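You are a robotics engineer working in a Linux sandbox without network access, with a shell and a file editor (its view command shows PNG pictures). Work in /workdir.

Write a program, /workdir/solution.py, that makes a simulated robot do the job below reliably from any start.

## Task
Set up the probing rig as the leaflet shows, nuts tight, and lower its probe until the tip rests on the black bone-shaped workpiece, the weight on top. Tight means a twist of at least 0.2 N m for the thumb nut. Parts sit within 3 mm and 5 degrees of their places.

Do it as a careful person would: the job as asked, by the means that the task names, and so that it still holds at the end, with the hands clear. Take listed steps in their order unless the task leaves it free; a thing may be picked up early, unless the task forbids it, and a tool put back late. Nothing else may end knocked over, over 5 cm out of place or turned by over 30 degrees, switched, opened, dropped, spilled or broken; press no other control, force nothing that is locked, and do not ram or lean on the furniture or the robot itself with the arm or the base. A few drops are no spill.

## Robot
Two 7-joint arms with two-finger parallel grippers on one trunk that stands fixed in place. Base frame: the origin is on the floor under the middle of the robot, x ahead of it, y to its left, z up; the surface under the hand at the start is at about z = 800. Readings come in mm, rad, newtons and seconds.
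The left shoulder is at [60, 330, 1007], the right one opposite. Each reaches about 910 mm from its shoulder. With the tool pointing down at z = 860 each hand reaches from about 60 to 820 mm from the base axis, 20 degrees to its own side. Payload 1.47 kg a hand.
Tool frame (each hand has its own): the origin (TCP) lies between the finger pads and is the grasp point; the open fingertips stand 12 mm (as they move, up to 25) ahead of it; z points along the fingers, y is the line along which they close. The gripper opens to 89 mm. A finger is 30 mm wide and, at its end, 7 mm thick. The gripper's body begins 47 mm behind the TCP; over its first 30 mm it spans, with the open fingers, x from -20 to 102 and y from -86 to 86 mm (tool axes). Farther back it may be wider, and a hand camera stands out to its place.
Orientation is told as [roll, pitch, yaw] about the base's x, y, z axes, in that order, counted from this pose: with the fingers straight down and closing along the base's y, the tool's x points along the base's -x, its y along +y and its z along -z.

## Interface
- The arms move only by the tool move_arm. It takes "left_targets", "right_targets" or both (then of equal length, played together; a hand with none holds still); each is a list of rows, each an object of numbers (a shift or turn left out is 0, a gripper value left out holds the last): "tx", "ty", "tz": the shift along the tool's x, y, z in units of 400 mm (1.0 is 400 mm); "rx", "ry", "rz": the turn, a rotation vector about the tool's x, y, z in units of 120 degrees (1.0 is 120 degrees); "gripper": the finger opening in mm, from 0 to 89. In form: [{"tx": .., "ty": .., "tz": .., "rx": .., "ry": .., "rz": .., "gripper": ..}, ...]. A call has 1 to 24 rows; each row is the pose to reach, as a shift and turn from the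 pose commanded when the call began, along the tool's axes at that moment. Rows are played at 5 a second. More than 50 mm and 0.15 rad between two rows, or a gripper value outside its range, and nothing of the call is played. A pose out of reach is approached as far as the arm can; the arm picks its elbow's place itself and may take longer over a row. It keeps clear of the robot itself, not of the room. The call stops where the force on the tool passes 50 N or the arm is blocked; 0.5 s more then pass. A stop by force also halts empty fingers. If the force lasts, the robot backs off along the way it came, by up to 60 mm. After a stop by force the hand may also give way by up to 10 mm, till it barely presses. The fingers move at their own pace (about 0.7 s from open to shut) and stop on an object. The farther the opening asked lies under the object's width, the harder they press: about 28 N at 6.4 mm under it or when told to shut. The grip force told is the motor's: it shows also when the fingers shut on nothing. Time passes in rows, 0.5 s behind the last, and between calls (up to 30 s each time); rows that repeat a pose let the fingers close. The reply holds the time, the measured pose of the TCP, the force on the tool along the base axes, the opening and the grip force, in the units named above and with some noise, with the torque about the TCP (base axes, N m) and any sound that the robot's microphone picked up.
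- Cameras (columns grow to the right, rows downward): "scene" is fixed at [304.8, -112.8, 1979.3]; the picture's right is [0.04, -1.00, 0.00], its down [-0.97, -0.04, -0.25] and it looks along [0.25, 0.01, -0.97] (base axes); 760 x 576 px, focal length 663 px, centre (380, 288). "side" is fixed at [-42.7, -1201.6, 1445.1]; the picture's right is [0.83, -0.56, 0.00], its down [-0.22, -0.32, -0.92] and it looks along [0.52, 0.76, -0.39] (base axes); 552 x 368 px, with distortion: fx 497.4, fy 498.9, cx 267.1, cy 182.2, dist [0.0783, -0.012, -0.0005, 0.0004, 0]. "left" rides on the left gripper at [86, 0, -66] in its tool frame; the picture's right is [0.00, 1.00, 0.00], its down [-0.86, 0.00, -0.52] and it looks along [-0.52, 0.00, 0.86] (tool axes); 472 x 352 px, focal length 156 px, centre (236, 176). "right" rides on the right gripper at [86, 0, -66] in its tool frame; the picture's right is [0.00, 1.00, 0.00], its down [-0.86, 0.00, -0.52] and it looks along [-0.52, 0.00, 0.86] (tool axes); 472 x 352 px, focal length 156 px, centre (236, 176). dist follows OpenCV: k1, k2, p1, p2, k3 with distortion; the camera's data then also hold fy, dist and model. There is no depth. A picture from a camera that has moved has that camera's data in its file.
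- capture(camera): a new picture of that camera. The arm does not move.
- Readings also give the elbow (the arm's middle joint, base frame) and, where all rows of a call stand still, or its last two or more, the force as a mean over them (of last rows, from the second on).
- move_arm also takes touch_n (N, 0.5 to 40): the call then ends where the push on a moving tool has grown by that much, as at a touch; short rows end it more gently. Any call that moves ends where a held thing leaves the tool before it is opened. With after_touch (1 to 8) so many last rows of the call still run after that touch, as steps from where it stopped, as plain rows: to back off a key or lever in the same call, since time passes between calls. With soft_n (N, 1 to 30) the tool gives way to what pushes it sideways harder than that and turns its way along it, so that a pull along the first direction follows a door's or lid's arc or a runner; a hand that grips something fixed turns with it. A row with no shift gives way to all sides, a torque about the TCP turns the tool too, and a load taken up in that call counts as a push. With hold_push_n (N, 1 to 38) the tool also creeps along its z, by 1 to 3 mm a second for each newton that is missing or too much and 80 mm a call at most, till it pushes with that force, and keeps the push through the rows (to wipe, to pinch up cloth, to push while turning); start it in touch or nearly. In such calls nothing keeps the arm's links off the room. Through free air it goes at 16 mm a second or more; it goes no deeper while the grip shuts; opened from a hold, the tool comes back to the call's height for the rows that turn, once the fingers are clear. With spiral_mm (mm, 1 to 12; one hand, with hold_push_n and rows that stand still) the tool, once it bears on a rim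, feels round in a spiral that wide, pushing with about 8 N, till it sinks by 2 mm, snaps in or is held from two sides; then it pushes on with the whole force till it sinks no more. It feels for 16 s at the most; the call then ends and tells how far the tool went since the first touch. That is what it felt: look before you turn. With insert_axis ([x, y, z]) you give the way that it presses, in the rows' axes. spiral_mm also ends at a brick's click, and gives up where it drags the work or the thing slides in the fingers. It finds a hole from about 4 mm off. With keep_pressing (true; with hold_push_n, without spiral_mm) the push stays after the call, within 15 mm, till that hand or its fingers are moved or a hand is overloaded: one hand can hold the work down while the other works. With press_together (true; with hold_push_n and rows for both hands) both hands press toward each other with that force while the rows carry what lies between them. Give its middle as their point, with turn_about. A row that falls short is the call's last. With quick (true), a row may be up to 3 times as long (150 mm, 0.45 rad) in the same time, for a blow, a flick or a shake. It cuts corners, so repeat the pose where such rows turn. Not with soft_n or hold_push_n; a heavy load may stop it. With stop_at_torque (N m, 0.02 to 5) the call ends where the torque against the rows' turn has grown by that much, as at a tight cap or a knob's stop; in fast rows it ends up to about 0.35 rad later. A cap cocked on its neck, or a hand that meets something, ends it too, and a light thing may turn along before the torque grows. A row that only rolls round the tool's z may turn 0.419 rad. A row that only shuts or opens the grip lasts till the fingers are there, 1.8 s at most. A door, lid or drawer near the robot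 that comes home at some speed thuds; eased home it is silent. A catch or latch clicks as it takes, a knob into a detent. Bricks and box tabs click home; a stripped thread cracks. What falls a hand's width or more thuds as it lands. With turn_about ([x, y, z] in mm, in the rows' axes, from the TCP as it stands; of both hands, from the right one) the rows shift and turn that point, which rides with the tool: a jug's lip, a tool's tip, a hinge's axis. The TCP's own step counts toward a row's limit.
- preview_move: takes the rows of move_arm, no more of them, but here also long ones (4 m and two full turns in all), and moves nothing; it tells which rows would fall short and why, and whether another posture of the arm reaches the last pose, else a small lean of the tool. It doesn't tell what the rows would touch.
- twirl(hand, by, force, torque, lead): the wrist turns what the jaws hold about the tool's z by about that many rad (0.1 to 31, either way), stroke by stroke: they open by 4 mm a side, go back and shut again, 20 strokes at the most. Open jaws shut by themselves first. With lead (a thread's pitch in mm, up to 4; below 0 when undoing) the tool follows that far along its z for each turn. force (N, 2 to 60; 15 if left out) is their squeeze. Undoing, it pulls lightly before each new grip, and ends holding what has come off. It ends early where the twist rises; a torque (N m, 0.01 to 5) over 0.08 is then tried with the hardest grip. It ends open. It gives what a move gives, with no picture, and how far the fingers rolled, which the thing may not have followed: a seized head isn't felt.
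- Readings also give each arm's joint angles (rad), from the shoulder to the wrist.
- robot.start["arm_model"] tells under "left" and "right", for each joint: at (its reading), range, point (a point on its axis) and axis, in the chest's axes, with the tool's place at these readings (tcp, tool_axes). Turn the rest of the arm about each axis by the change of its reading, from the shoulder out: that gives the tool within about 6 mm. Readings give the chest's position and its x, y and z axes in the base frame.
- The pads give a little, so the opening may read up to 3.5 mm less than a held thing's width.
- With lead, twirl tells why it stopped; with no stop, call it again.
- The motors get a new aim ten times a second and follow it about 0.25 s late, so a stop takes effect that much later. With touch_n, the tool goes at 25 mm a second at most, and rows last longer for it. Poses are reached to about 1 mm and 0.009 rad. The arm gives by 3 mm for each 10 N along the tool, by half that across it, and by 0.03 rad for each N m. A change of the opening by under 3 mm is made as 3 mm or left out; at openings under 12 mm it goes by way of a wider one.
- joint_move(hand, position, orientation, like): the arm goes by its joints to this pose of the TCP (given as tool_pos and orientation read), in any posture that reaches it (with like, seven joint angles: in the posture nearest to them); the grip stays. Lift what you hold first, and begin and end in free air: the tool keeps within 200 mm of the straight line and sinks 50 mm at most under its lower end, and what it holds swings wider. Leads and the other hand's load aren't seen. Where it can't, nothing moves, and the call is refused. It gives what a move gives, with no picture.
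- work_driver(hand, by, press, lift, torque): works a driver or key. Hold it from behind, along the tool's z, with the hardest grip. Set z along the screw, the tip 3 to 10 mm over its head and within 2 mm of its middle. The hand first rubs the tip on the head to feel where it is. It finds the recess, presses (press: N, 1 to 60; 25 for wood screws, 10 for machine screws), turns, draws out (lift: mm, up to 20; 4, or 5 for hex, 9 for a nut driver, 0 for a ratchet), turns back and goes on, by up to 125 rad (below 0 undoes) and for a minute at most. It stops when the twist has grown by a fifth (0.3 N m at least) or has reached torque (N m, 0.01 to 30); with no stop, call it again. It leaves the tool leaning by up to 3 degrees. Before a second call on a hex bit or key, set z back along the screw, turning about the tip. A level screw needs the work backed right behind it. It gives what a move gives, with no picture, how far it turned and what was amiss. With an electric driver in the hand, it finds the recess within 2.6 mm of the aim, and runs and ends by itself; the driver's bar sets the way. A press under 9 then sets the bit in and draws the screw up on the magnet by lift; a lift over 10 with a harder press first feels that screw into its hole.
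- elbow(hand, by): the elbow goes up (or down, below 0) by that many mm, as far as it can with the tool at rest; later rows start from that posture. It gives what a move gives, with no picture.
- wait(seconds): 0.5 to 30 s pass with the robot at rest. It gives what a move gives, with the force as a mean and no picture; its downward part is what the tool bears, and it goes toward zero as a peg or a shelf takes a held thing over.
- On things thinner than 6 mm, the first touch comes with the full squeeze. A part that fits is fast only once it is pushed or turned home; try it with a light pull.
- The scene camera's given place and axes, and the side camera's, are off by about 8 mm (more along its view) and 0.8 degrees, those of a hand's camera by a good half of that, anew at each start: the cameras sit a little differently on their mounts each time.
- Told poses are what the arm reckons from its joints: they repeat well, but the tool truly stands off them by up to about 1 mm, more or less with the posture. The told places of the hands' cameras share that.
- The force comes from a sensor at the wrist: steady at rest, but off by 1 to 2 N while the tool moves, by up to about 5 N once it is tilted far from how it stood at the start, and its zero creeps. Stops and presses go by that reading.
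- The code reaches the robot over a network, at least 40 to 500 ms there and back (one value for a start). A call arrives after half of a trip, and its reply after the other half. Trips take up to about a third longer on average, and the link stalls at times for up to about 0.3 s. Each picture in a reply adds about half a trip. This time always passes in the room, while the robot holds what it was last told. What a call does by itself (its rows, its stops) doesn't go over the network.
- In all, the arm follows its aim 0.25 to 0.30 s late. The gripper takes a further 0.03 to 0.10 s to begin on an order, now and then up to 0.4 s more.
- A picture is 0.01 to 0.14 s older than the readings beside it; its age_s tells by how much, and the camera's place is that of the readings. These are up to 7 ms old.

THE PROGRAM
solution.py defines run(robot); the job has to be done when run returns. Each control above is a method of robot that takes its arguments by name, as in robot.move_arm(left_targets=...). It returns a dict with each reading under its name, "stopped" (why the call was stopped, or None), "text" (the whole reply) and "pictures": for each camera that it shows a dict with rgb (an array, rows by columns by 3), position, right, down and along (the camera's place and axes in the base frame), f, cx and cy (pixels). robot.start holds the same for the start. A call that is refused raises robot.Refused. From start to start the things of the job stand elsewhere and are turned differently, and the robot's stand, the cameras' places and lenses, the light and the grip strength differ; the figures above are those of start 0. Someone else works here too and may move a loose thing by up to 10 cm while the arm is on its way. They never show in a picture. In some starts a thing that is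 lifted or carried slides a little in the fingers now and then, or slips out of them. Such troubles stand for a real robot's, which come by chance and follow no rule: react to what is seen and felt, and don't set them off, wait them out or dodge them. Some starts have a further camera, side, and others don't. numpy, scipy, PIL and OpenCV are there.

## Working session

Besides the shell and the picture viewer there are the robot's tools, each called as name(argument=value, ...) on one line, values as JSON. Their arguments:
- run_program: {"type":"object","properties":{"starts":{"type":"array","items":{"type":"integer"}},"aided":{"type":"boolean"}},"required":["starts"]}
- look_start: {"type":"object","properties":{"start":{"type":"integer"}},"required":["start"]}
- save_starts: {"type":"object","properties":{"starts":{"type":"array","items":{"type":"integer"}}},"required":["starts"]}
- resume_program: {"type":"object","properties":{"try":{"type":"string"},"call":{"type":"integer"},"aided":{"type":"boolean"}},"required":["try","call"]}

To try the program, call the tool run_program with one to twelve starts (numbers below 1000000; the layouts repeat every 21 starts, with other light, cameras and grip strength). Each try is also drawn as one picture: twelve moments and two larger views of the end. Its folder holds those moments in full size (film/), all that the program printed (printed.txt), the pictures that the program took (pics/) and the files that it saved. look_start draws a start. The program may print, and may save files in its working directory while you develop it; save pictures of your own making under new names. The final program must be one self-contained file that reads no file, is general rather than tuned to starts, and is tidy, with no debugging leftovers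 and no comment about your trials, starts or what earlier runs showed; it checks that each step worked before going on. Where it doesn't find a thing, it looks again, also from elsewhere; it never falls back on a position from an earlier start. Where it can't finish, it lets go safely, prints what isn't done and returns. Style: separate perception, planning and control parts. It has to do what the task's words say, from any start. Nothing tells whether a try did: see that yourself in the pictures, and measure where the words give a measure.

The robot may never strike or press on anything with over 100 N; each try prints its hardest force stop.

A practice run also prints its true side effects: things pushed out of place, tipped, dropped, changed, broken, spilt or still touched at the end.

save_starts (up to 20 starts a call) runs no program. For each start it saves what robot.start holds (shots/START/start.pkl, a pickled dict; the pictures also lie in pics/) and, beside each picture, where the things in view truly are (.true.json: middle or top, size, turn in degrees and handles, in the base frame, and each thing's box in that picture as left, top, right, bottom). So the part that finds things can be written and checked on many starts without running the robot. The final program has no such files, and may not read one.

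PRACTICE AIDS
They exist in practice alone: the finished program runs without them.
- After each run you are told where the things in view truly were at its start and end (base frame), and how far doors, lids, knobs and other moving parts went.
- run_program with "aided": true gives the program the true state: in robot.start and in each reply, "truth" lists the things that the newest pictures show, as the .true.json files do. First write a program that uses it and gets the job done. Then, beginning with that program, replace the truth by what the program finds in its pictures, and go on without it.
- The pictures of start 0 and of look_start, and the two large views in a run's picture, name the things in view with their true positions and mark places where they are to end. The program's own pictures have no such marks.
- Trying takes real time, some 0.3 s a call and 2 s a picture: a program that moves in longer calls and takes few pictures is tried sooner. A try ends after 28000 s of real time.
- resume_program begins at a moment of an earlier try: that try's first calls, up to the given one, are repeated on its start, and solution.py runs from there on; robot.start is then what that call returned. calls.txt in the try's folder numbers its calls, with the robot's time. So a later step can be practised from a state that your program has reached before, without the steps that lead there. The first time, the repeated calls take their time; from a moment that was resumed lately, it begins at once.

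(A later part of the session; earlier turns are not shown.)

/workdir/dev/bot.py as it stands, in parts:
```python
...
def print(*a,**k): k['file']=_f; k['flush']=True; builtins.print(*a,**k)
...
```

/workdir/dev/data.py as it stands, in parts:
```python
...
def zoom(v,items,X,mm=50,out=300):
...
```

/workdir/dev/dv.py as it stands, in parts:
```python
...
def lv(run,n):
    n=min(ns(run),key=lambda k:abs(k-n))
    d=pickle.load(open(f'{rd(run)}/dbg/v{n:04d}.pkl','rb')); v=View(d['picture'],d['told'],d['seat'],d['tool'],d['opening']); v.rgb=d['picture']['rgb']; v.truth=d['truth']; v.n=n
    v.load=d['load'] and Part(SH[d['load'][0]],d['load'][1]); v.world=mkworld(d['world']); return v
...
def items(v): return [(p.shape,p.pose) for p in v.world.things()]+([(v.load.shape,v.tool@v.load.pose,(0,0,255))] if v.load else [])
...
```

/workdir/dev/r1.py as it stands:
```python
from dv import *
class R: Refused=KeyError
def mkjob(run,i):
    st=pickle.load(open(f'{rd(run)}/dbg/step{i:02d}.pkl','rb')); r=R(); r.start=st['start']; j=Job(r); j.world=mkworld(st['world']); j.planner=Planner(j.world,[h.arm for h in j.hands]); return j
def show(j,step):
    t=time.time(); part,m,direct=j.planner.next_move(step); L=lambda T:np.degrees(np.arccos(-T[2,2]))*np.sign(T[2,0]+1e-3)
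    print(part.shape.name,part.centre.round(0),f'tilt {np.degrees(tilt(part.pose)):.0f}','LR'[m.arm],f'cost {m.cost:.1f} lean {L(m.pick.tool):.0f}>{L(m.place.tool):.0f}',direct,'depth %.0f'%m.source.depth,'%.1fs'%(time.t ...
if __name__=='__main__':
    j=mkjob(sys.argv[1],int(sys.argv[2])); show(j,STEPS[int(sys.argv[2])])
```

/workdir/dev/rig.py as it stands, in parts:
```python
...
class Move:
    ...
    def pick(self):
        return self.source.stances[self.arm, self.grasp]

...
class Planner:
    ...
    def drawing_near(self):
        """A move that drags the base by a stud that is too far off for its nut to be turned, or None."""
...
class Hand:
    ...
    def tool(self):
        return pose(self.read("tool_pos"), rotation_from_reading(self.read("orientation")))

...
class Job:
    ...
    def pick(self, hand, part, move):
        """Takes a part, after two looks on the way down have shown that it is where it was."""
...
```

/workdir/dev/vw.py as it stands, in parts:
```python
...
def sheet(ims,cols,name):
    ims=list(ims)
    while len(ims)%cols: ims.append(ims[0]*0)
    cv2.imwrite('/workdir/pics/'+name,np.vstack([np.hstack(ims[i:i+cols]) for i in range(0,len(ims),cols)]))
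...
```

```bash
cd /workdir && python3 lg.py 020_start7 112 150 | cut -c1-200 | grep -v "fit " | head -20; python3 lg.py 020_start1 895 950 | cut -c1-260
```

```text
##### runs/020_start7
125 FOUND bone [830 477 817] t7 0.69; bowe [778 285 819] t0 0.68; roun [705 270 819] t0 0.77; datu [638 183 811] t91 0.52; dowe [599 464 821] t0 0.72; dowe [606 304 827] t0 0.66; dowe [670 409 827] t0
125 === STEP 0 dowel
137 REVIEW [729 -389 811] 35.0 3 views; new: weig [729 -389 812] t7 0.81 TRUTH [-0.1 0 0.6] tilt 6.7/9; lacking []
149 REVIEW [672 -54 823] 35.0 3 views; new: prob [673 -54 821] t92 0.60 TRUTH [-0.2 0 1.9] tilt 92.2/90; lacking []
##### runs/020_start1
895 r m 2 t8.0 at [588.9 55 1043.7] err [0.3 -0 0] [-0 -0 -2] F [0.4 0 -2] w41.0 
896 r m 22 t4.0 at [588.9 54.8 999.7] err [0.3 -0.2 -0.2] [-0 -0 -2] F [0.3 -0.4 -2.2] w41.0 
897 r m 22 t4.0 at [589.3 54.8 959.8] err [0.7 -0.2 3.6] [-0 -0 -4] F [0.1 0 -0.3] w41.0 STOP touch 
898 r m 2 at [589.3 54.9 959.8] err [0 0.1 0] [0 -0 3] F [0 -0.2 -0.5] w52.6 
899 r m 11 t8.0 at [589.4 54.8 1011.9] err [0.1 0 -0.2] [0 -0 0] F [0.3 -0.3 -0.4] w52.6 
902 r m 7 t12.0 at [588.8 54.9 1047.3] err [-0.5 0.1 0.2] [0 -0 1] F [0 -0.1 -0.4] w52.6 
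904 fit _fit_base base p sup 0.13 seen 8 moved [0.5 -0.1 0] [0 -0 -1] TRUTH [0.1 -0.2] yaw -90.34/-90.0
904 fit fit_mounted probe sup 0.31 seen 608 moved [-1.4 -0.4 0] [3 7 0] TRUTH [-0.5 0.2 0.5] tilt 0.4/6
904 === STEP 16 weight
904 PLAN weight [525 -388 812] tilt 7 sup 0.79 R cost 1.0 grasp 0.57 lean 5>10 direct [598 64 973] 0
905 r m 2 at [588.8 55 1047] err [-0.5 0.2 -0.1] [0 -0 1] F [0.3 -0.1 -0.2] w60.5 
909 fit follow_part weight sup 0.62 seen 206 moved [-0.1 -0.5 -0.2] [9 -1 -3] TRUTH [-0.4 0.2 0.6] tilt 7.8/9
910 r m 8 t8.0 at [523.4 -389.7 851.6] err [-0 -0.2 -0.1] [2 3 3] F [0 0 -0.3] w60.5 
912 fit follow_part weight sup 0.70 seen 456 moved [-0 0.2 -0.5] [22 -5 -9] TRUTH [-0.4 0.4 0.2] tilt 9.0/9
913 r m 1 t8.0 at [523.3 -389.9 851.7] err [0 -0.1 0.4] [-1 1 3] F [0.2 -0.1 -0.1] w60.5 
914 r m 11 t4.0 at [523.4 -390.1 830.6] err [0.1 -0.3 -0.6] [-2 3 3] F [0.1 -0.2 -0.5] w60.5 
915 r m 2 at [523.5 -390.1 830.8] err [0.2 -0.3 -0.4] [-1 1 3] F [0.3 -0.2 -0.2] w47.9 
916 r m 4 t12.0 at [523.5 -390.4 851.1] err [0.2 -0.6 -0.1] [-1 1 3] F [-0.3 -0.3 -2.1] w47.9 
920 r m 5 t8.0 at [596.4 62.3 1038.3] err [0.1 -0.1 0.4] [4 2 -1] F [-0.2 0.1 -2.3] w47.9 
922 load TRUTH [-0.1 -0.3 0.6] tilt 0.2/1
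922 fit _fit_base base p sup 0.90 seen 549 moved [0.2 -0.2 -0] [0 -0 6] TRUTH [-0 -0.2] yaw -89.96/-90.0
922 fit fit_mounted probe sup 0.38 seen 267 moved [-0.5 1.1 -0] [-54 -11 0] TRUTH [-0.2 -0.8 0.5] tilt 3.0/6
923 r m 2 t8.0 at [596 65.5 1028.8] err [-0 -0.1 -0.5] [2 2 2] F [-0.1 -0.1 -2.1] w47.9 
924 r m 17 t4.0 at [596.4 65.4 1017.1] err [0.4 -0.2 21.3] [5 -3 1] F [0 -0.2 -0.3] w47.9 STOP touch 
925 r m 2 hold_push_n=10.0 spiral_mm=4.0 insert_axis=[-0.17 0 0.98] at [596.4 66.1 1010.2] err [0 0.7 -6.9] [0 0 0] F [0.1 0.1 0.7] w47.9 Tz0.01 j-0.1 STOP it sank and bears again, or is held from two sides 
926 r m 1 at [596.4 65.9 1013.1] err [0 -0.2 -1.1] [-3 0 -0] F [-0.1 -0.2 -1.9] w47.9 
927 r m 3 t4.0 at [596.9 66.3 1008.8] err [0.5 0.4 1.7] [2 -2 1] F [0.2 0.1 -0.5] w47.9 
928 r m 6 t4.0 at [596.9 66.1 996.4] err [0.5 0.2 0.6] [1 -1 1] F [0.7 0.5 -1] w47.9 
929 r m 2 at [596.9 66.1 996.5] err [0.5 0.2 0.7] [1 -1 1] F [0 0.2 -0.3] w59.0 
930 r m 4 t8.0 at [596.7 66 1014.1] err [0.3 0.1 1.2] [1 -1 1] F [0 0 -0.5] w59.0 
933 r m 7 t12.0 at [596.7 65.8 1047.9] err [0.3 -0.1 0] [1 -1 1] F [0.2 0.1 -0.3] w59.0 
935 fit _fit_base base p sup 0.84 seen 660 moved [0.2 -0.4 -0] [0 -0 -1] TRUTH [0.2 -0.7] yaw -90.02/-90.0
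935 fit fit_mounted weight sup 0.23 seen 371 moved [0.1 0.5 0.1] [-86 3 -0] TRUTH [-45.1 -61 160.1] tilt 5.0/180
935 SETBACK the weight is not seen in its place
949 SETBACK there is no clear way for the arm
949 SETBACK there is no clear way for the arm
949 SETBACK there is no clear way for the arm
949 SETBACK there is no clear way for the arm
949 SETBACK there is no clear way for the arm
949 SETBACK there is no clear way for the arm
949 SETBACK there is no clear way for the arm
949 SETBACK there is no clear way for the arm
949 SETBACK there is no clear way for the arm
949 SETBACK there is no clear way for the arm
949 END
```

```bash
cd /workdir && python3 lg.py 020_start1 860 896 | cut -c1-200; cd dev; cat > t1.py <<'E'
from dv import *
run='020_start1'; ims=[]
for n in (884,891,894,901,904,919,922,932,935):
    v=lv(run,n); print(v.n,[(t['name'][-6:],t['centre'],t['tilt']) for t in v.truth if 'plunger' in t['name'] or 'bush' in t['name']]); ims.append(zoom(v,items(v),np.array([599,65,935.]),75,440))
sheet(ims,3,'a.png')
E
python3 t1.py
```

```text
##### runs/020_start1
874 fit _fit_base base p sup 0.92 seen 2211 moved [-0.5 -0.2 -0] [0 -0 -4] TRUTH [-1.6 -0] yaw -89.98/-90.0
874 REVIEW [559 65 833] 150.0 5 views; new: lacking []
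874 PLAN probe [285 21 821] tilt 90 sup 1.00 R cost 1.4 grasp 0.17 lean 0>90 direct [598 65 844] 0
877 r m 2 at [300.2 -480.2 1079.9] err [0.2 -0.2 -0.1] [3 2 -0] F [0 -0.2 -0.3] w52.9 
880 fit follow_part probe sup 0.31 seen 448 moved [1 0.2 -0] [1 -1 0] TRUTH [-3.6 3.4 -0.1] tilt 89.8/90
880 fit follow_part probe sup 0.67 seen 447 moved [-0.4 0.1 -0.2] [-1 1 -6] TRUTH [0.3 0.6 -0.2] tilt 89.9/90
881 r m 8 t8.0 at [290.5 19.4 869.6] err [-0.2 -0.5 -0.6] [2 1 3] F [-0.2 -0.2 -0.4] w52.9 
883 fit follow_part probe sup 0.69 seen 980 moved [-0.2 -0.3 -0.3] [-2 1 0] TRUTH [0.1 0.3 -0.3] tilt 90.0/90
884 r m 1 t8.0 at [290.3 19.5 869.9] err [-0.3 -0.1 -0.3] [4 0 3] F [0 -0.1 -0.3] w52.9 
885 r m 18 t4.0 at [290.5 19.6 835.3] err [-0.1 -0 -0.4] [4 0 3] F [0.2 0.2 -0.6] w52.9 
886 r m 2 at [290.5 19.6 835.4] err [-0.1 -0 -0.3] [3 -1 3] F [-0.1 -0.2 -0.2] w41.0 
887 r m 4 t12.0 at [290.8 19.7 856.1] err [0.2 0.1 0.4] [5 -1 3] F [0.2 -0.2 -1.9] w41.0 
892 r m 5 t8.0 at [587.4 54.6 1051.8] err [0.3 -0.6 0.1] [1 0 0] F [0.1 0 -2.1] w41.0 
894 load TRUTH [-0.2 -0.8 0.2] tilt 0.0/0
894 fit _fit_base base p sup 0.56 seen 52 moved [1.4 -0 0] [0 -0 -6] TRUTH [-0.4 -0.1] yaw -90.30/-90.0
894 fit fit_mounted guide sup 0.49 seen 37 moved [0 -0.2 -0] [0 -0 -0] TRUTH [-2.1 -1.3 -0.3] tilt 1.7/0
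895 r m 2 t8.0 at [588.9 55 1043.7] err [0.3 -0 0] [-0 -0 -2] F [0.4 0 -2] w41.0 
896 r m 22 t4.0 at [588.9 54.8 999.7] err [0.3 -0.2 -0.2] [-0 -0 -2] F [0.3 -0.4 -2.2] w41.0 
883 [('e bush', [601.0, 66.0, 903.0], 0), (' probe', [269.0, -17.0, 821.0], 90)]
891 [('e bush', [601.0, 66.0, 903.0], 0), (' probe', [599.0, 65.0, 1034.0], 0)]
894 [('e bush', [601.0, 66.0, 903.0], 0), (' probe', [598.0, 65.0, 1009.0], 0)]
901 [('e bush', [599.0, 65.0, 905.0], 6), (' probe', [598.0, 64.0, 917.0], 6)]
904 [('e bush', [599.0, 65.0, 905.0], 6), (' probe', [598.0, 64.0, 917.0], 6)]
919 [('e bush', [599.0, 65.0, 905.0], 6), (' probe', [598.0, 64.0, 917.0], 6)]
922 [('e bush', [599.0, 65.0, 905.0], 6), (' probe', [598.0, 64.0, 917.0], 6)]
932 [('e bush', [599.0, 65.0, 907.0], 14), (' probe', [598.0, 64.0, 908.0], 15)]
935 [('e bush', [599.0, 65.0, 907.0], 14), (' probe', [598.0, 64.0, 908.0], 15)]
```

View /workdir/pics/a.png

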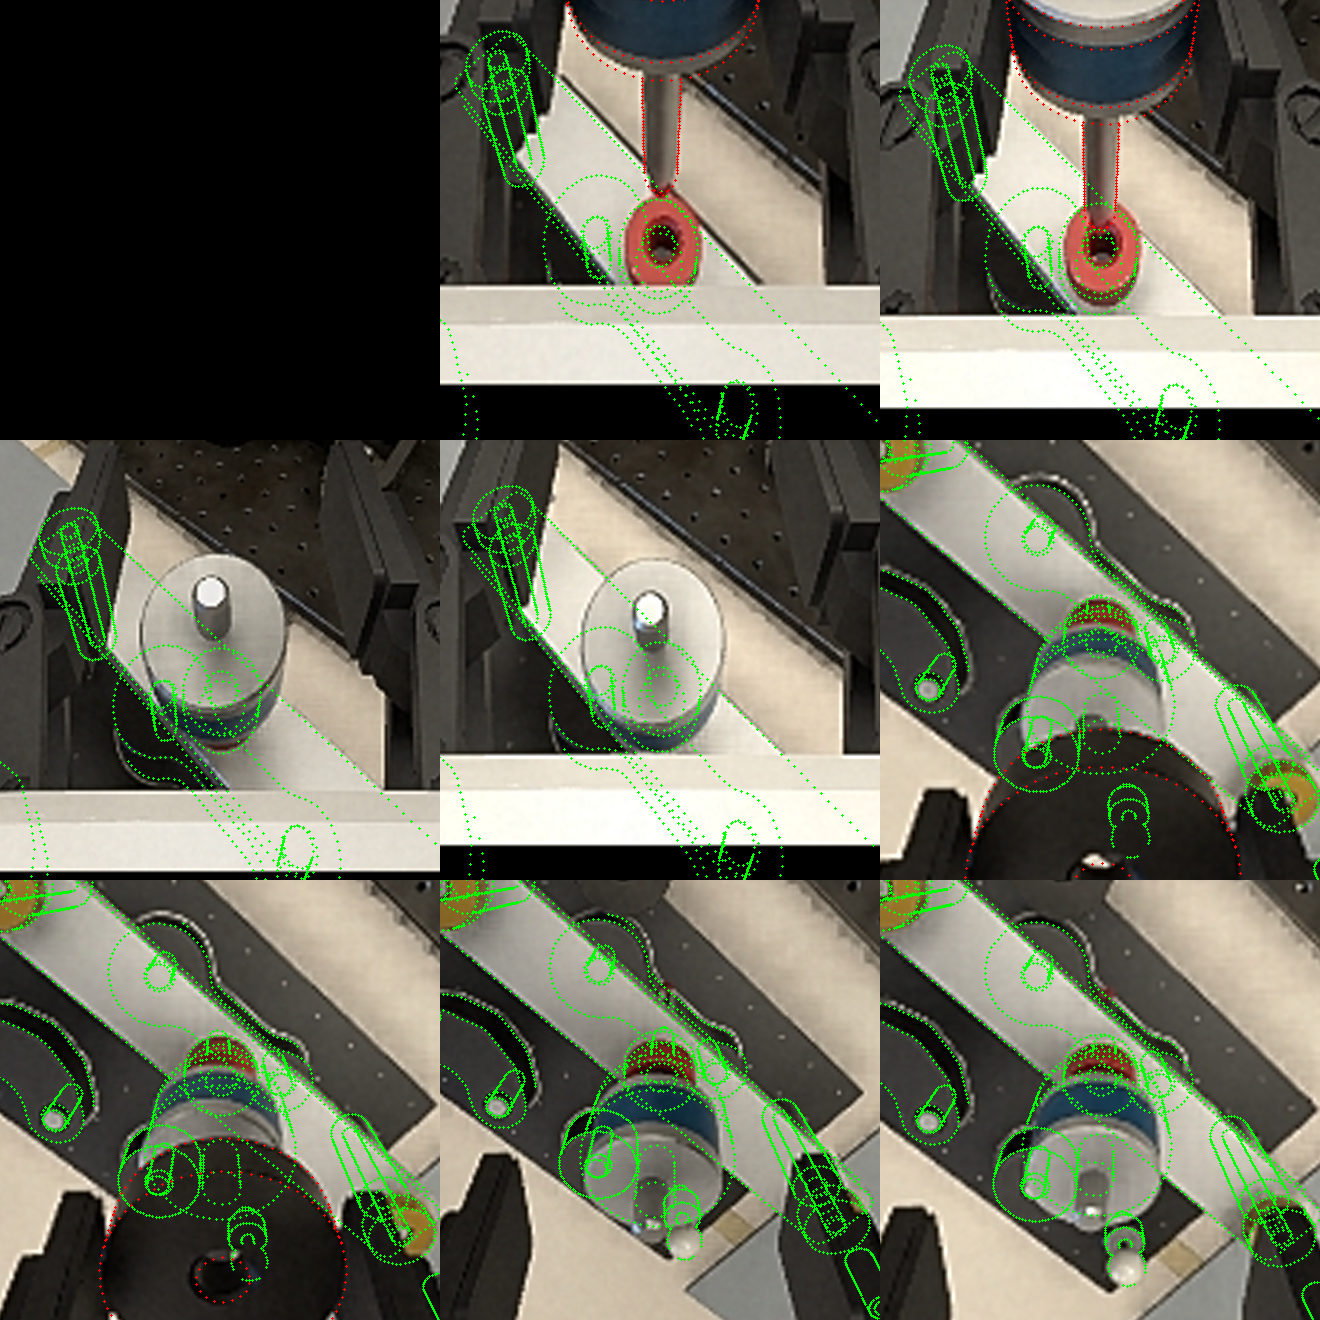

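```bash
cd /workdir && python3 lg.py 020_start1 935 949 j | cut -c1-200 | head -20; grep -n "PLAN" runs/020_start7/log.txt | head -1; python3 lg.py 020_start7 149 165 j | cut -c1-200; python3 lg.py 020_start4 112 113 | cut -c1-900;  grep "FOUND\|REVIEW" runs/020_start4/log.txt | cut -c1-700 | head -12; cd dev; cat > t1.py <<'E'
from r1 import *
for r in ('020_start7','020_start2'):
    j=mkjob(r,0); m=j.planner.drawing_near(); print(m and (m.cost,m.arm,m.pick.tool[:3].round(2),m.target.frame[:3,3]-m.source.frame[:3,3]))
E
python3 t1.py
```

```text
##### runs/020_start1
935 fit _fit_base base p sup 0.84 seen 660 moved [0.2 -0.4 -0] [0 -0 -1] TRUTH [0.2 -0.7] yaw -90.02/-90.0
935 fit fit_mounted weight sup 0.23 seen 371 moved [0.1 0.5 0.1] [-86 3 -0] TRUTH [-45.1 -61 160.1] tilt 5.0/180
935 SETBACK the weight is not seen in its place
936 r joint at [299.1 -480.3 1080.2] err [-0.9 -0.3 0.2] [0 0 -2] F [-0.2 -0.1 -0.3] w59.0 
937 l joint at [604.3 71.4 1040.5] err [0.3 -0.2 0.7] [3 3 -2] F [0.2 0.1 0] w40.0 
940 l joint at [558.2 118.3 1058.8] err [0.6 0.5 0.5] [3 -1 2] F [-0.4 -0.2 -0.1] w40.0 
941 l joint at [558.2 118 958.7] err [0.6 0.2 0.4] [-2 -1 -1] F [-0.3 -0.2 -0.3] w40.0 
944 l joint at [537.3 96.2 957.4] err [0.2 0 0.3] [1 2 -3] F [-0.2 -0.2 -0.2] w40.0 
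947 l joint at [534.7 66.2 929.2] err [0.5 -0.6 0.8] [2 -5 1] F [0.6 -0.4 0.3] w40.0 
949 SETBACK there is no clear way for the arm
949 SETBACK there is no clear way for the arm
949 SETBACK there is no clear way for the arm
949 SETBACK there is no clear way for the arm
949 SETBACK there is no clear way for the arm
949 SETBACK there is no clear way for the arm
949 SETBACK there is no clear way for the arm
949 SETBACK there is no clear way for the arm
949 SETBACK there is no clear way for the arm
949 SETBACK there is no clear way for the arm
173:[195 315s c55] PLAN dowel [599. 464. 821.] tilt 0 sup 0.72 L cost 0.4 grasp 0.30 lean 0>0 direct [662.  16. 806.] 0
##### runs/020_start7
149 fit _fit_base base p sup 0.87 seen 3608 moved [-0.2 0.3 0] [0 -0 0] TRUTH [-0.1 -0.1] yaw 176.72/177.0
149 REVIEW [672 -54 823] 35.0 3 views; new: prob [673 -54 821] t92 0.60 TRUTH [-0.2 0 1.9] tilt 92.2/90; lacking []
150 r joint at [299.6 -480 1079.4] err [-0.4 0 -0.6] [-2 -0 4] F [0 -0.3 0.1] w88.8 
151 l joint at [638.4 226.6 868.2] err [0.9 -1.1 -0.4] [0 2 -1] F [-0.3 0.2 -0.3] w88.8 
154 l joint at [593.5 194.9 867.1] err [-0.4 0.4 -0.4] [-1 2 -1] F [-0.6 0.1 0.2] w88.8 
157 l joint at [611.6 136.4 860.2] err [-0.1 0 0.3] [-6 1 2] F [-0.2 0.5 0.2] w88.8 
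159 fit _fit_base base p sup 0.83 seen 4280 moved [0.6 -0.4 -0] [-0 -0 0] TRUTH [0.6 -0.5] yaw 176.74/177.0
159 REVIEW [638 183 811] 35.0 3 views; new: datu [638 183 811] t89 0.56 TRUTH [0.5 0 0.1] tilt 89.4/92; lacking []
160 l joint at [736.2 293.8 911.6] err [0.4 0 0.4] [-4 1 0] F [0.1 0.7 0.4] w88.8 
161 l joint at [779.5 493.9 967] err [0.3 -0.1 0.5] [-1 -2 -3] F [0.2 0.3 0.1] w88.8 
162 l joint at [779.3 494 866.7] err [0.1 -0 0.2] [-1 -2 -3] F [-0.5 -0.4 -0.4] w88.8 
165 l joint at [774.6 466.9 862.5] err [0 0.8 -0.7] [1 3 2] F [-0.5 0.2 0.7] w88.8 
##### runs/020_start4
[115 194s c46] FOUND bone [650 519 819] t0 0.72; bowe [545 308 819] t0 0.70; roun [544 395 819] t0 0.70; datu [442 531 828] t0 0.57; dowe [444 368 821] t0 0.72; dowe [539 492 827] t0 0.68; dowe [457 489 827] t0 0.65; dowe [671 319 822] t0 0.61; dowe [433 268 806] t90 0.50; prob [ 507 -203  832] t82 0.44; brid [ 635 -185  822] t0 0.73; weig [ 463 -303  813] t0 0.70; guid [578 -33 813] t0 0.67; thum [ 473 -127  814] t0 0.58; thum [ 445 -175  811] t22 0.53; colu [ 541 -369  811] t90 0.49; colu [ 539 -250  817] t90 0.42; lacking []
[124 231s c47] REVIEW [ 541. -369.  811.] 35.0 3 views; new: colu [ 541. -369.  811.] t90 0.50 TRUTH [ 0.   0.  -0.2] tilt 90.0/90; lacking []
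[135 250s c48] REVIEW [ 539. -250.  817.] 35.0 3 views; new: colu [ 539. -251.  817.] t90 0.43 TRUTH [-0.   0.4 -0. ] tilt 90.0/90; lacking []
[146 270s c50] REVIEW [ 507. -203.  832.] 35.0 3 views; new: prob [ 507. -203.  829.] t83 0.51 TRUTH [ 0.2  0.8 -0.4] tilt 82.7/78; lacking []
[158 291s c51] REVIEW [ 445. -175.  811.] 35.0 3 views; new: thum [ 445. -175.  811.] t23 0.74 ; lacking []
[170 310s c52] REVIEW [433. 268. 806.] 35.0 3 views; new: dowe [433. 268. 806.] t90 0.66 TRUTH [ 0.2  0.6 -0. ] tilt 90.0/90; lacking []
[402 668s c63] REVIEW [544. 229. 815.] 150.0 5 views; new: bone [569. 239. 813.] t0 0.72 TRUTH [0.5 0.8 0. ] tilt 0.0/0; lacking []
[588 985s c72] REVIEW [450.  84. 833.] 150.0 5 views; new: lacking ['thum']
[826 1397s c81] FOUND weig [ 463 -303  813] t0 0.70; guid [578 -33 813] t0 0.67; prob [ 507 -203  829] t83 0.51; thum [ 264 -413  814] t91 0.54;
[836 1417s c82] REVIEW [ 264. -413.  814.] 35.0 3 views; new: thum [ 270. -415.  814.] t89 0.56 ; lacking []
[856 1468s c102] REVIEW [ 270. -415.  815.] 150.0 5 views; new: lacking []
[874 1514s c122] REVIEW [ 270. -415.  815.] 150.0 5 views; new: lacking []
(np.float64(0.8401761738813501), 0, array([[  0.85,  -0.5 ,   0.15, 719.31],
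       [ -0.49,  -0.87,  -0.09,  13.25],
       [  0.17,   0.  ,  -0.98, 879.7 ]]), array([-22.71,  10.92,   0.  ]))
(np.float64(0.47541045221570716), 1, array([[  0.86,   0.5 ,   0.08, 700.55],
       [  0.5 ,  -0.87,   0.04, -45.17],
       [  0.09,   0.  ,  -1.  , 878.69]]), array([-27.9 , -12.41,   0.  ]))
```

```bash
cd /workdir && python3 lg.py 020_start7 166 195 j | cut -c1-200 | grep -v "fit "; python3 lg.py 020_start0 399 470 | cut -c1-200 | grep -v "_fit_base"; python3 lg.py 020_start0 612 630 | cut -c1-300 | grep -v "_fit_base"
```

```text
##### runs/020_start7
168 l joint at [788.5 442.4 865.9] err [-0.7 0.5 -0.6] [2 0 -1] F [-0.1 0.1 0] w88.8 
170 REVIEW [830 477 817] 35.0 3 views; new: bone [830 476 818] t7 0.81 TRUTH [0.2 0.5 0.5] tilt 6.8/7; lacking []
171 l m 2 at [788.5 442.1 866.1] err [-0.7 0.2 -0.4] [2 0 -3] F [-0.2 0.5 0.5] w31.4 
172 l joint at [719.4 12.9 961.2] err [-0.3 -0.3 0.4] [4 -1 0] F [-0.3 1.1 0.3] w31.4 
173 l m 3 t8.0 at [719.5 13.4 948.5] err [-0.2 0.2 -0.3] [-0 -0 4] F [-0.2 0.1 0.1] w31.4 
174 l m 14 t8.0 at [720 13.7 879.5] err [0.3 0.5 -0.2] [-0 -0 4] F [-0.6 0.8 -0.1] w31.4 
175 l m 2 at [719.8 13.5 879.3] err [0.1 0.3 -0.4] [1 -1 4] F [-1 0 0.2] w8.1 
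176 l m 13 t25.0 at [697.3 24.3 879.6] err [0.3 0.2 -0.1] [-1 -1 4] F [-0.4 0.3 0] w0.0 STOP the held thing left the tool 
177 l m 2 at [697.1 24.6 879.2] err [-0.2 0.3 -0.4] [0 1 0] F [-0.2 0.3 0.2] w31.8 
178 l m 14 t8.0 at [697.2 24.3 949.1] err [-0.1 0 0.4] [0 1 0] F [0.1 0.3 0] w31.8 
179 l m 3 t12.0 at [697.1 24.4 960.7] err [-0.2 0.1 -0] [0 1 0] F [-0.2 0.3 0.4] w31.8 
180 l joint at [674.8 52.6 950.5] err [0.1 0.4 0] [4 -2 3] F [-0.1 0.7 -0.4] w31.8 
181 l joint at [649.4 78.9 943.1] err [-0.2 0.7 0.2] [4 1 1] F [-0.1 0.2 0] w31.8 
184 l joint at [609.4 101.8 938.4] err [-0.6 0.6 0.4] [-3 -1 1] F [-0.2 0.3 0.1] w31.8 
187 l joint at [614.2 62.4 973.9] err [-0.3 0 0.1] [2 0 -1] F [-0.6 0.5 0] w31.8 
190 l joint at [581.2 42.3 938.3] err [-0.1 0.6 0.3] [1 3 -1] F [0.2 0.2 -0.1] w31.8 
193 l joint at [623.9 25.6 942.7] err [0 0.6 -0.2] [-4 -2 3] F [-0.6 0.1 0.2] w31.8 
195 REVIEW [625 57 833] 150.0 5 views; new: lacking []
195 PLAN dowel [599 464 821] tilt 0 sup 0.72 L cost 0.4 grasp 0.30 lean 0>0 direct [662 16 806] 0
##### runs/020_start0
399 SETBACK the datum ball slipped
399 l m slip at [457.4 -11.3 880] w0.0
400 l m 2 at [457.4 -11.3 880] err [-0.1 0.1 0.1] [0 0 0] F [-0.1 -0.2 -0.1] w10.8 
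401 l m 10 t12.0 at [457.1 -11.2 927.8] err [-0.4 0.2 -0.1] [-1 -1 0] F [-0.5 -0.5 -0.5] w10.8 
417 fit fit_mounted datum sup 0.15 seen 219 moved [-0.8 0 0.1] [-4 0 -0] TRUTH [3 29.9 6] tilt 0.2/93
417 REVIEW [458 -12 833] 150.0 5 views; new: datu [453 -40 829] t92 0.55 TRUTH [-0.1 1 -0.2] tilt 92.4/93; lacking []
417 PLAN datum ball [453 -40 829] tilt 92 sup 0.55 R cost 1.0 grasp 0.67 lean -3>-5 via [355 -543 811] 90
420 r m 2 at [299.5 -480.2 1080.4] err [-0.5 -0.2 0.4] [2 -3 -2] F [0.4 0.7 0] w33.5 
424 fit follow_part datum sup 0.45 seen 181 moved [-0.7 -0 0] [-11 -3 -5] TRUTH [-0.8 1 -0.2] tilt 91.7/93
425 r m 8 t8.0 at [450.9 -34 871.2] err [0.4 0.5 -0.3] [-0 3 4] F [0.3 0.9 -0.6] w33.5 
427 fit follow_part datum sup 0.48 seen 408 moved [0 -0.1 0.1] [-19 -6 -4] TRUTH [-0.7 0.9 -0.1] tilt 90.6/93
428 r m 1 t8.0 at [450.9 -33.9 871.5] err [0.5 0.2 0.1] [3 -1 1] F [0.3 1 -0.3] w33.5 
429 r m 11 t4.0 at [450.3 -33.9 850.2] err [-0.1 0.2 -0.5] [3 -1 1] F [0.1 0.8 -0.2] w33.5 
430 r m 2 at [450.4 -33.8 850.4] err [-0 0.3 -0.3] [3 -1 1] F [0.4 1 0] w22.0 
431 r m 4 t12.0 at [450 -34 870.7] err [-0.4 0.1 -0] [3 -1 1] F [0.1 0.9 -1.2] w22.0 
437 r m 5 t8.0 at [377 -542.6 852.5] err [0.1 0.4 -0.3] [-2 3 -2] F [0.3 0.8 -1.3] w22.0 
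439 load TRUTH [-1.3 0.3 -0.7] tilt 90.1/92
440 r m 2 t8.0 at [377 -543 844.1] err [0.4 -0 -0.1] [-2 3 -2] F [0.7 0.6 -0.9] w22.0 
441 r m 11 t2.5 at [376.9 -542.5 831.8] err [0.3 0.5 3.6] [-2 2 -2] F [-0.1 0.5 -0.4] w22.0 STOP touch 
442 r m 2 at [376.9 -542.5 831.7] err [0 0 -0.1] [0 0 0] F [0.1 0.5 -0.6] w33.5 
443 r m 5 t8.0 at [376.5 -542.2 853.4] err [-0.4 0.3 0.1] [-2 0 -0] F [-0.1 0.5 -0.6] w33.5 
444 r m 4 t12.0 at [376.7 -542.4 873.4] err [-0.2 0.1 0.1] [-2 0 -0] F [0.5 0.8 -0.6] w33.5 
444 PLAN datum ball [384 -543 811] tilt 90 sup 1.00 R cost 4.0 grasp 1.81 lean -20>70 direct [457 -11 807] 0
445 r m 2 at [376.7 -542.4 873.2] err [-0.2 0.1 -0.1] [0 1 -0] F [0.6 0.9 -0.6] w33.5 
449 fit follow_part datum sup 0.18 seen 171 moved [0.7 0.1 -0] [0 -1 13] TRUTH [-0.7 6.6 -0] tilt 90.1/92
449 fit follow_part datum sup 0.45 seen 172 moved [0.6 -0.4 -0.1] [0 -1 -17] TRUTH [-0.1 0.2 -0.1] tilt 90.0/92
449 SETBACK the datum ball is not where it was
450 r m 8 t12.0 at [391 -542 927.3] err [-0 0.6 0.2] [-2 2 -3] F [0.9 0.8 -1] w33.5 
466 REVIEW [384 -543 815] 150.0 5 views; new: lacking ['datu']
466 NOTE sweep
##### runs/020_start0
619 REVIEW [385 -547 811] 35.0 3 views; new: datu [385 -549 811] t91 0.44 TRUTH [-0.3 0.2 -0] tilt 90.8/92; lacking []
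619 PLAN datum ball [385 -549 811] tilt 91 sup 0.44 R cost 5.6 grasp 1.81 lean -21>70 direct [457 -11 807] 0
620 r m 2 at [343.9 -582.4 860.2] err [-0.2 -0.2 0.2] [2 1 1] F [0.1 0.4 -0.8] w33.5 
623 fit follow_part datum sup 0.48 seen 170 moved [-0.2 0.2 -0.1] [-0 -7 -4] TRUTH [-0.5 0.4 -0.1] tilt 90.4/92
624 r m 7 t8.0 at [391.6 -548.2 856.6] err [-0.4 0.6 0.2] [5 0 -5] F [0.9 0.6 -1.2] w33.5 
626 fit follow_part datum sup 0.50 seen 349 moved [0.3 0.2 -0.2] [0 5 10] TRUTH [-0.3 0.6 -0.2] tilt 90.7/92
627 r m 1 t8.0 at [392.3 -548.3 856.4] err [-0.1 0.2 0] [4 2 -3] F [0.8 0.7 -1.1] w33.5 
628 r m 13 t4.0 at [392.6 -548.8 830.6] err [0.2 -0.3 0.1] [4 2 -5] F [0.8 0.8 -1] w33.5 
629 r m 2 at [392.7 -548.8 830.7] err [0.3 -0.3 0.2] [3 2 4] F [0.8 0.6 -1.2] w21.6 
630 r m 4 t12.0 at [392.3 -548.3 850.1] err [-0.1 0.2 -0.4] [3 2 4] F [0.6 0.8 -1.3] w21.6 
```

```bash
cd /workdir && wc -l src/* && cat build.py && cat dev/ed.py && cat cfg.json
```

```text
   197 src/a_geometry.py
   375 src/b_shapes.py
   714 src/c_perception.py
   508 src/d_planning.py
   240 src/e_control.py
   348 src/f_job.py
  2382 total
import glob,sys
src=''.join(open(f).read() for f in sorted(glob.glob('/workdir/src/*.py'))).rstrip()+'\n'
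open('/workdir/dev/rig.py','w').write(src)
if len(sys.argv)>1:
    if sys.argv[1]!='final': src+='\n\n'+open(sys.argv[1]).read()
    open('/workdir/solution.py','w').write(src)
def sub(f,a,b,n=1):
    s=open('/workdir/src/'+f).read(); assert s.count(a)>=1,(f,a); assert n!=1 or s.count(a)==1,(f,a,s.count(a)); open('/workdir/src/'+f,'w').write(s.replace(a,b))
def cut(f,a,b,new):
    s=open('/workdir/src/'+f).read(); assert s.count(a)==1,(f,a,s.count(a)); i=s.index(a); j=s.index(b,i+1) if b else len(s); open('/workdir/src/'+f,'w').write(s[:i]+new+s[j:])
A,B,C,D,E,F='a_geometry.py','b_shapes.py','c_perception.py','d_planning.py','e_control.py','f_job.py'
{}
```

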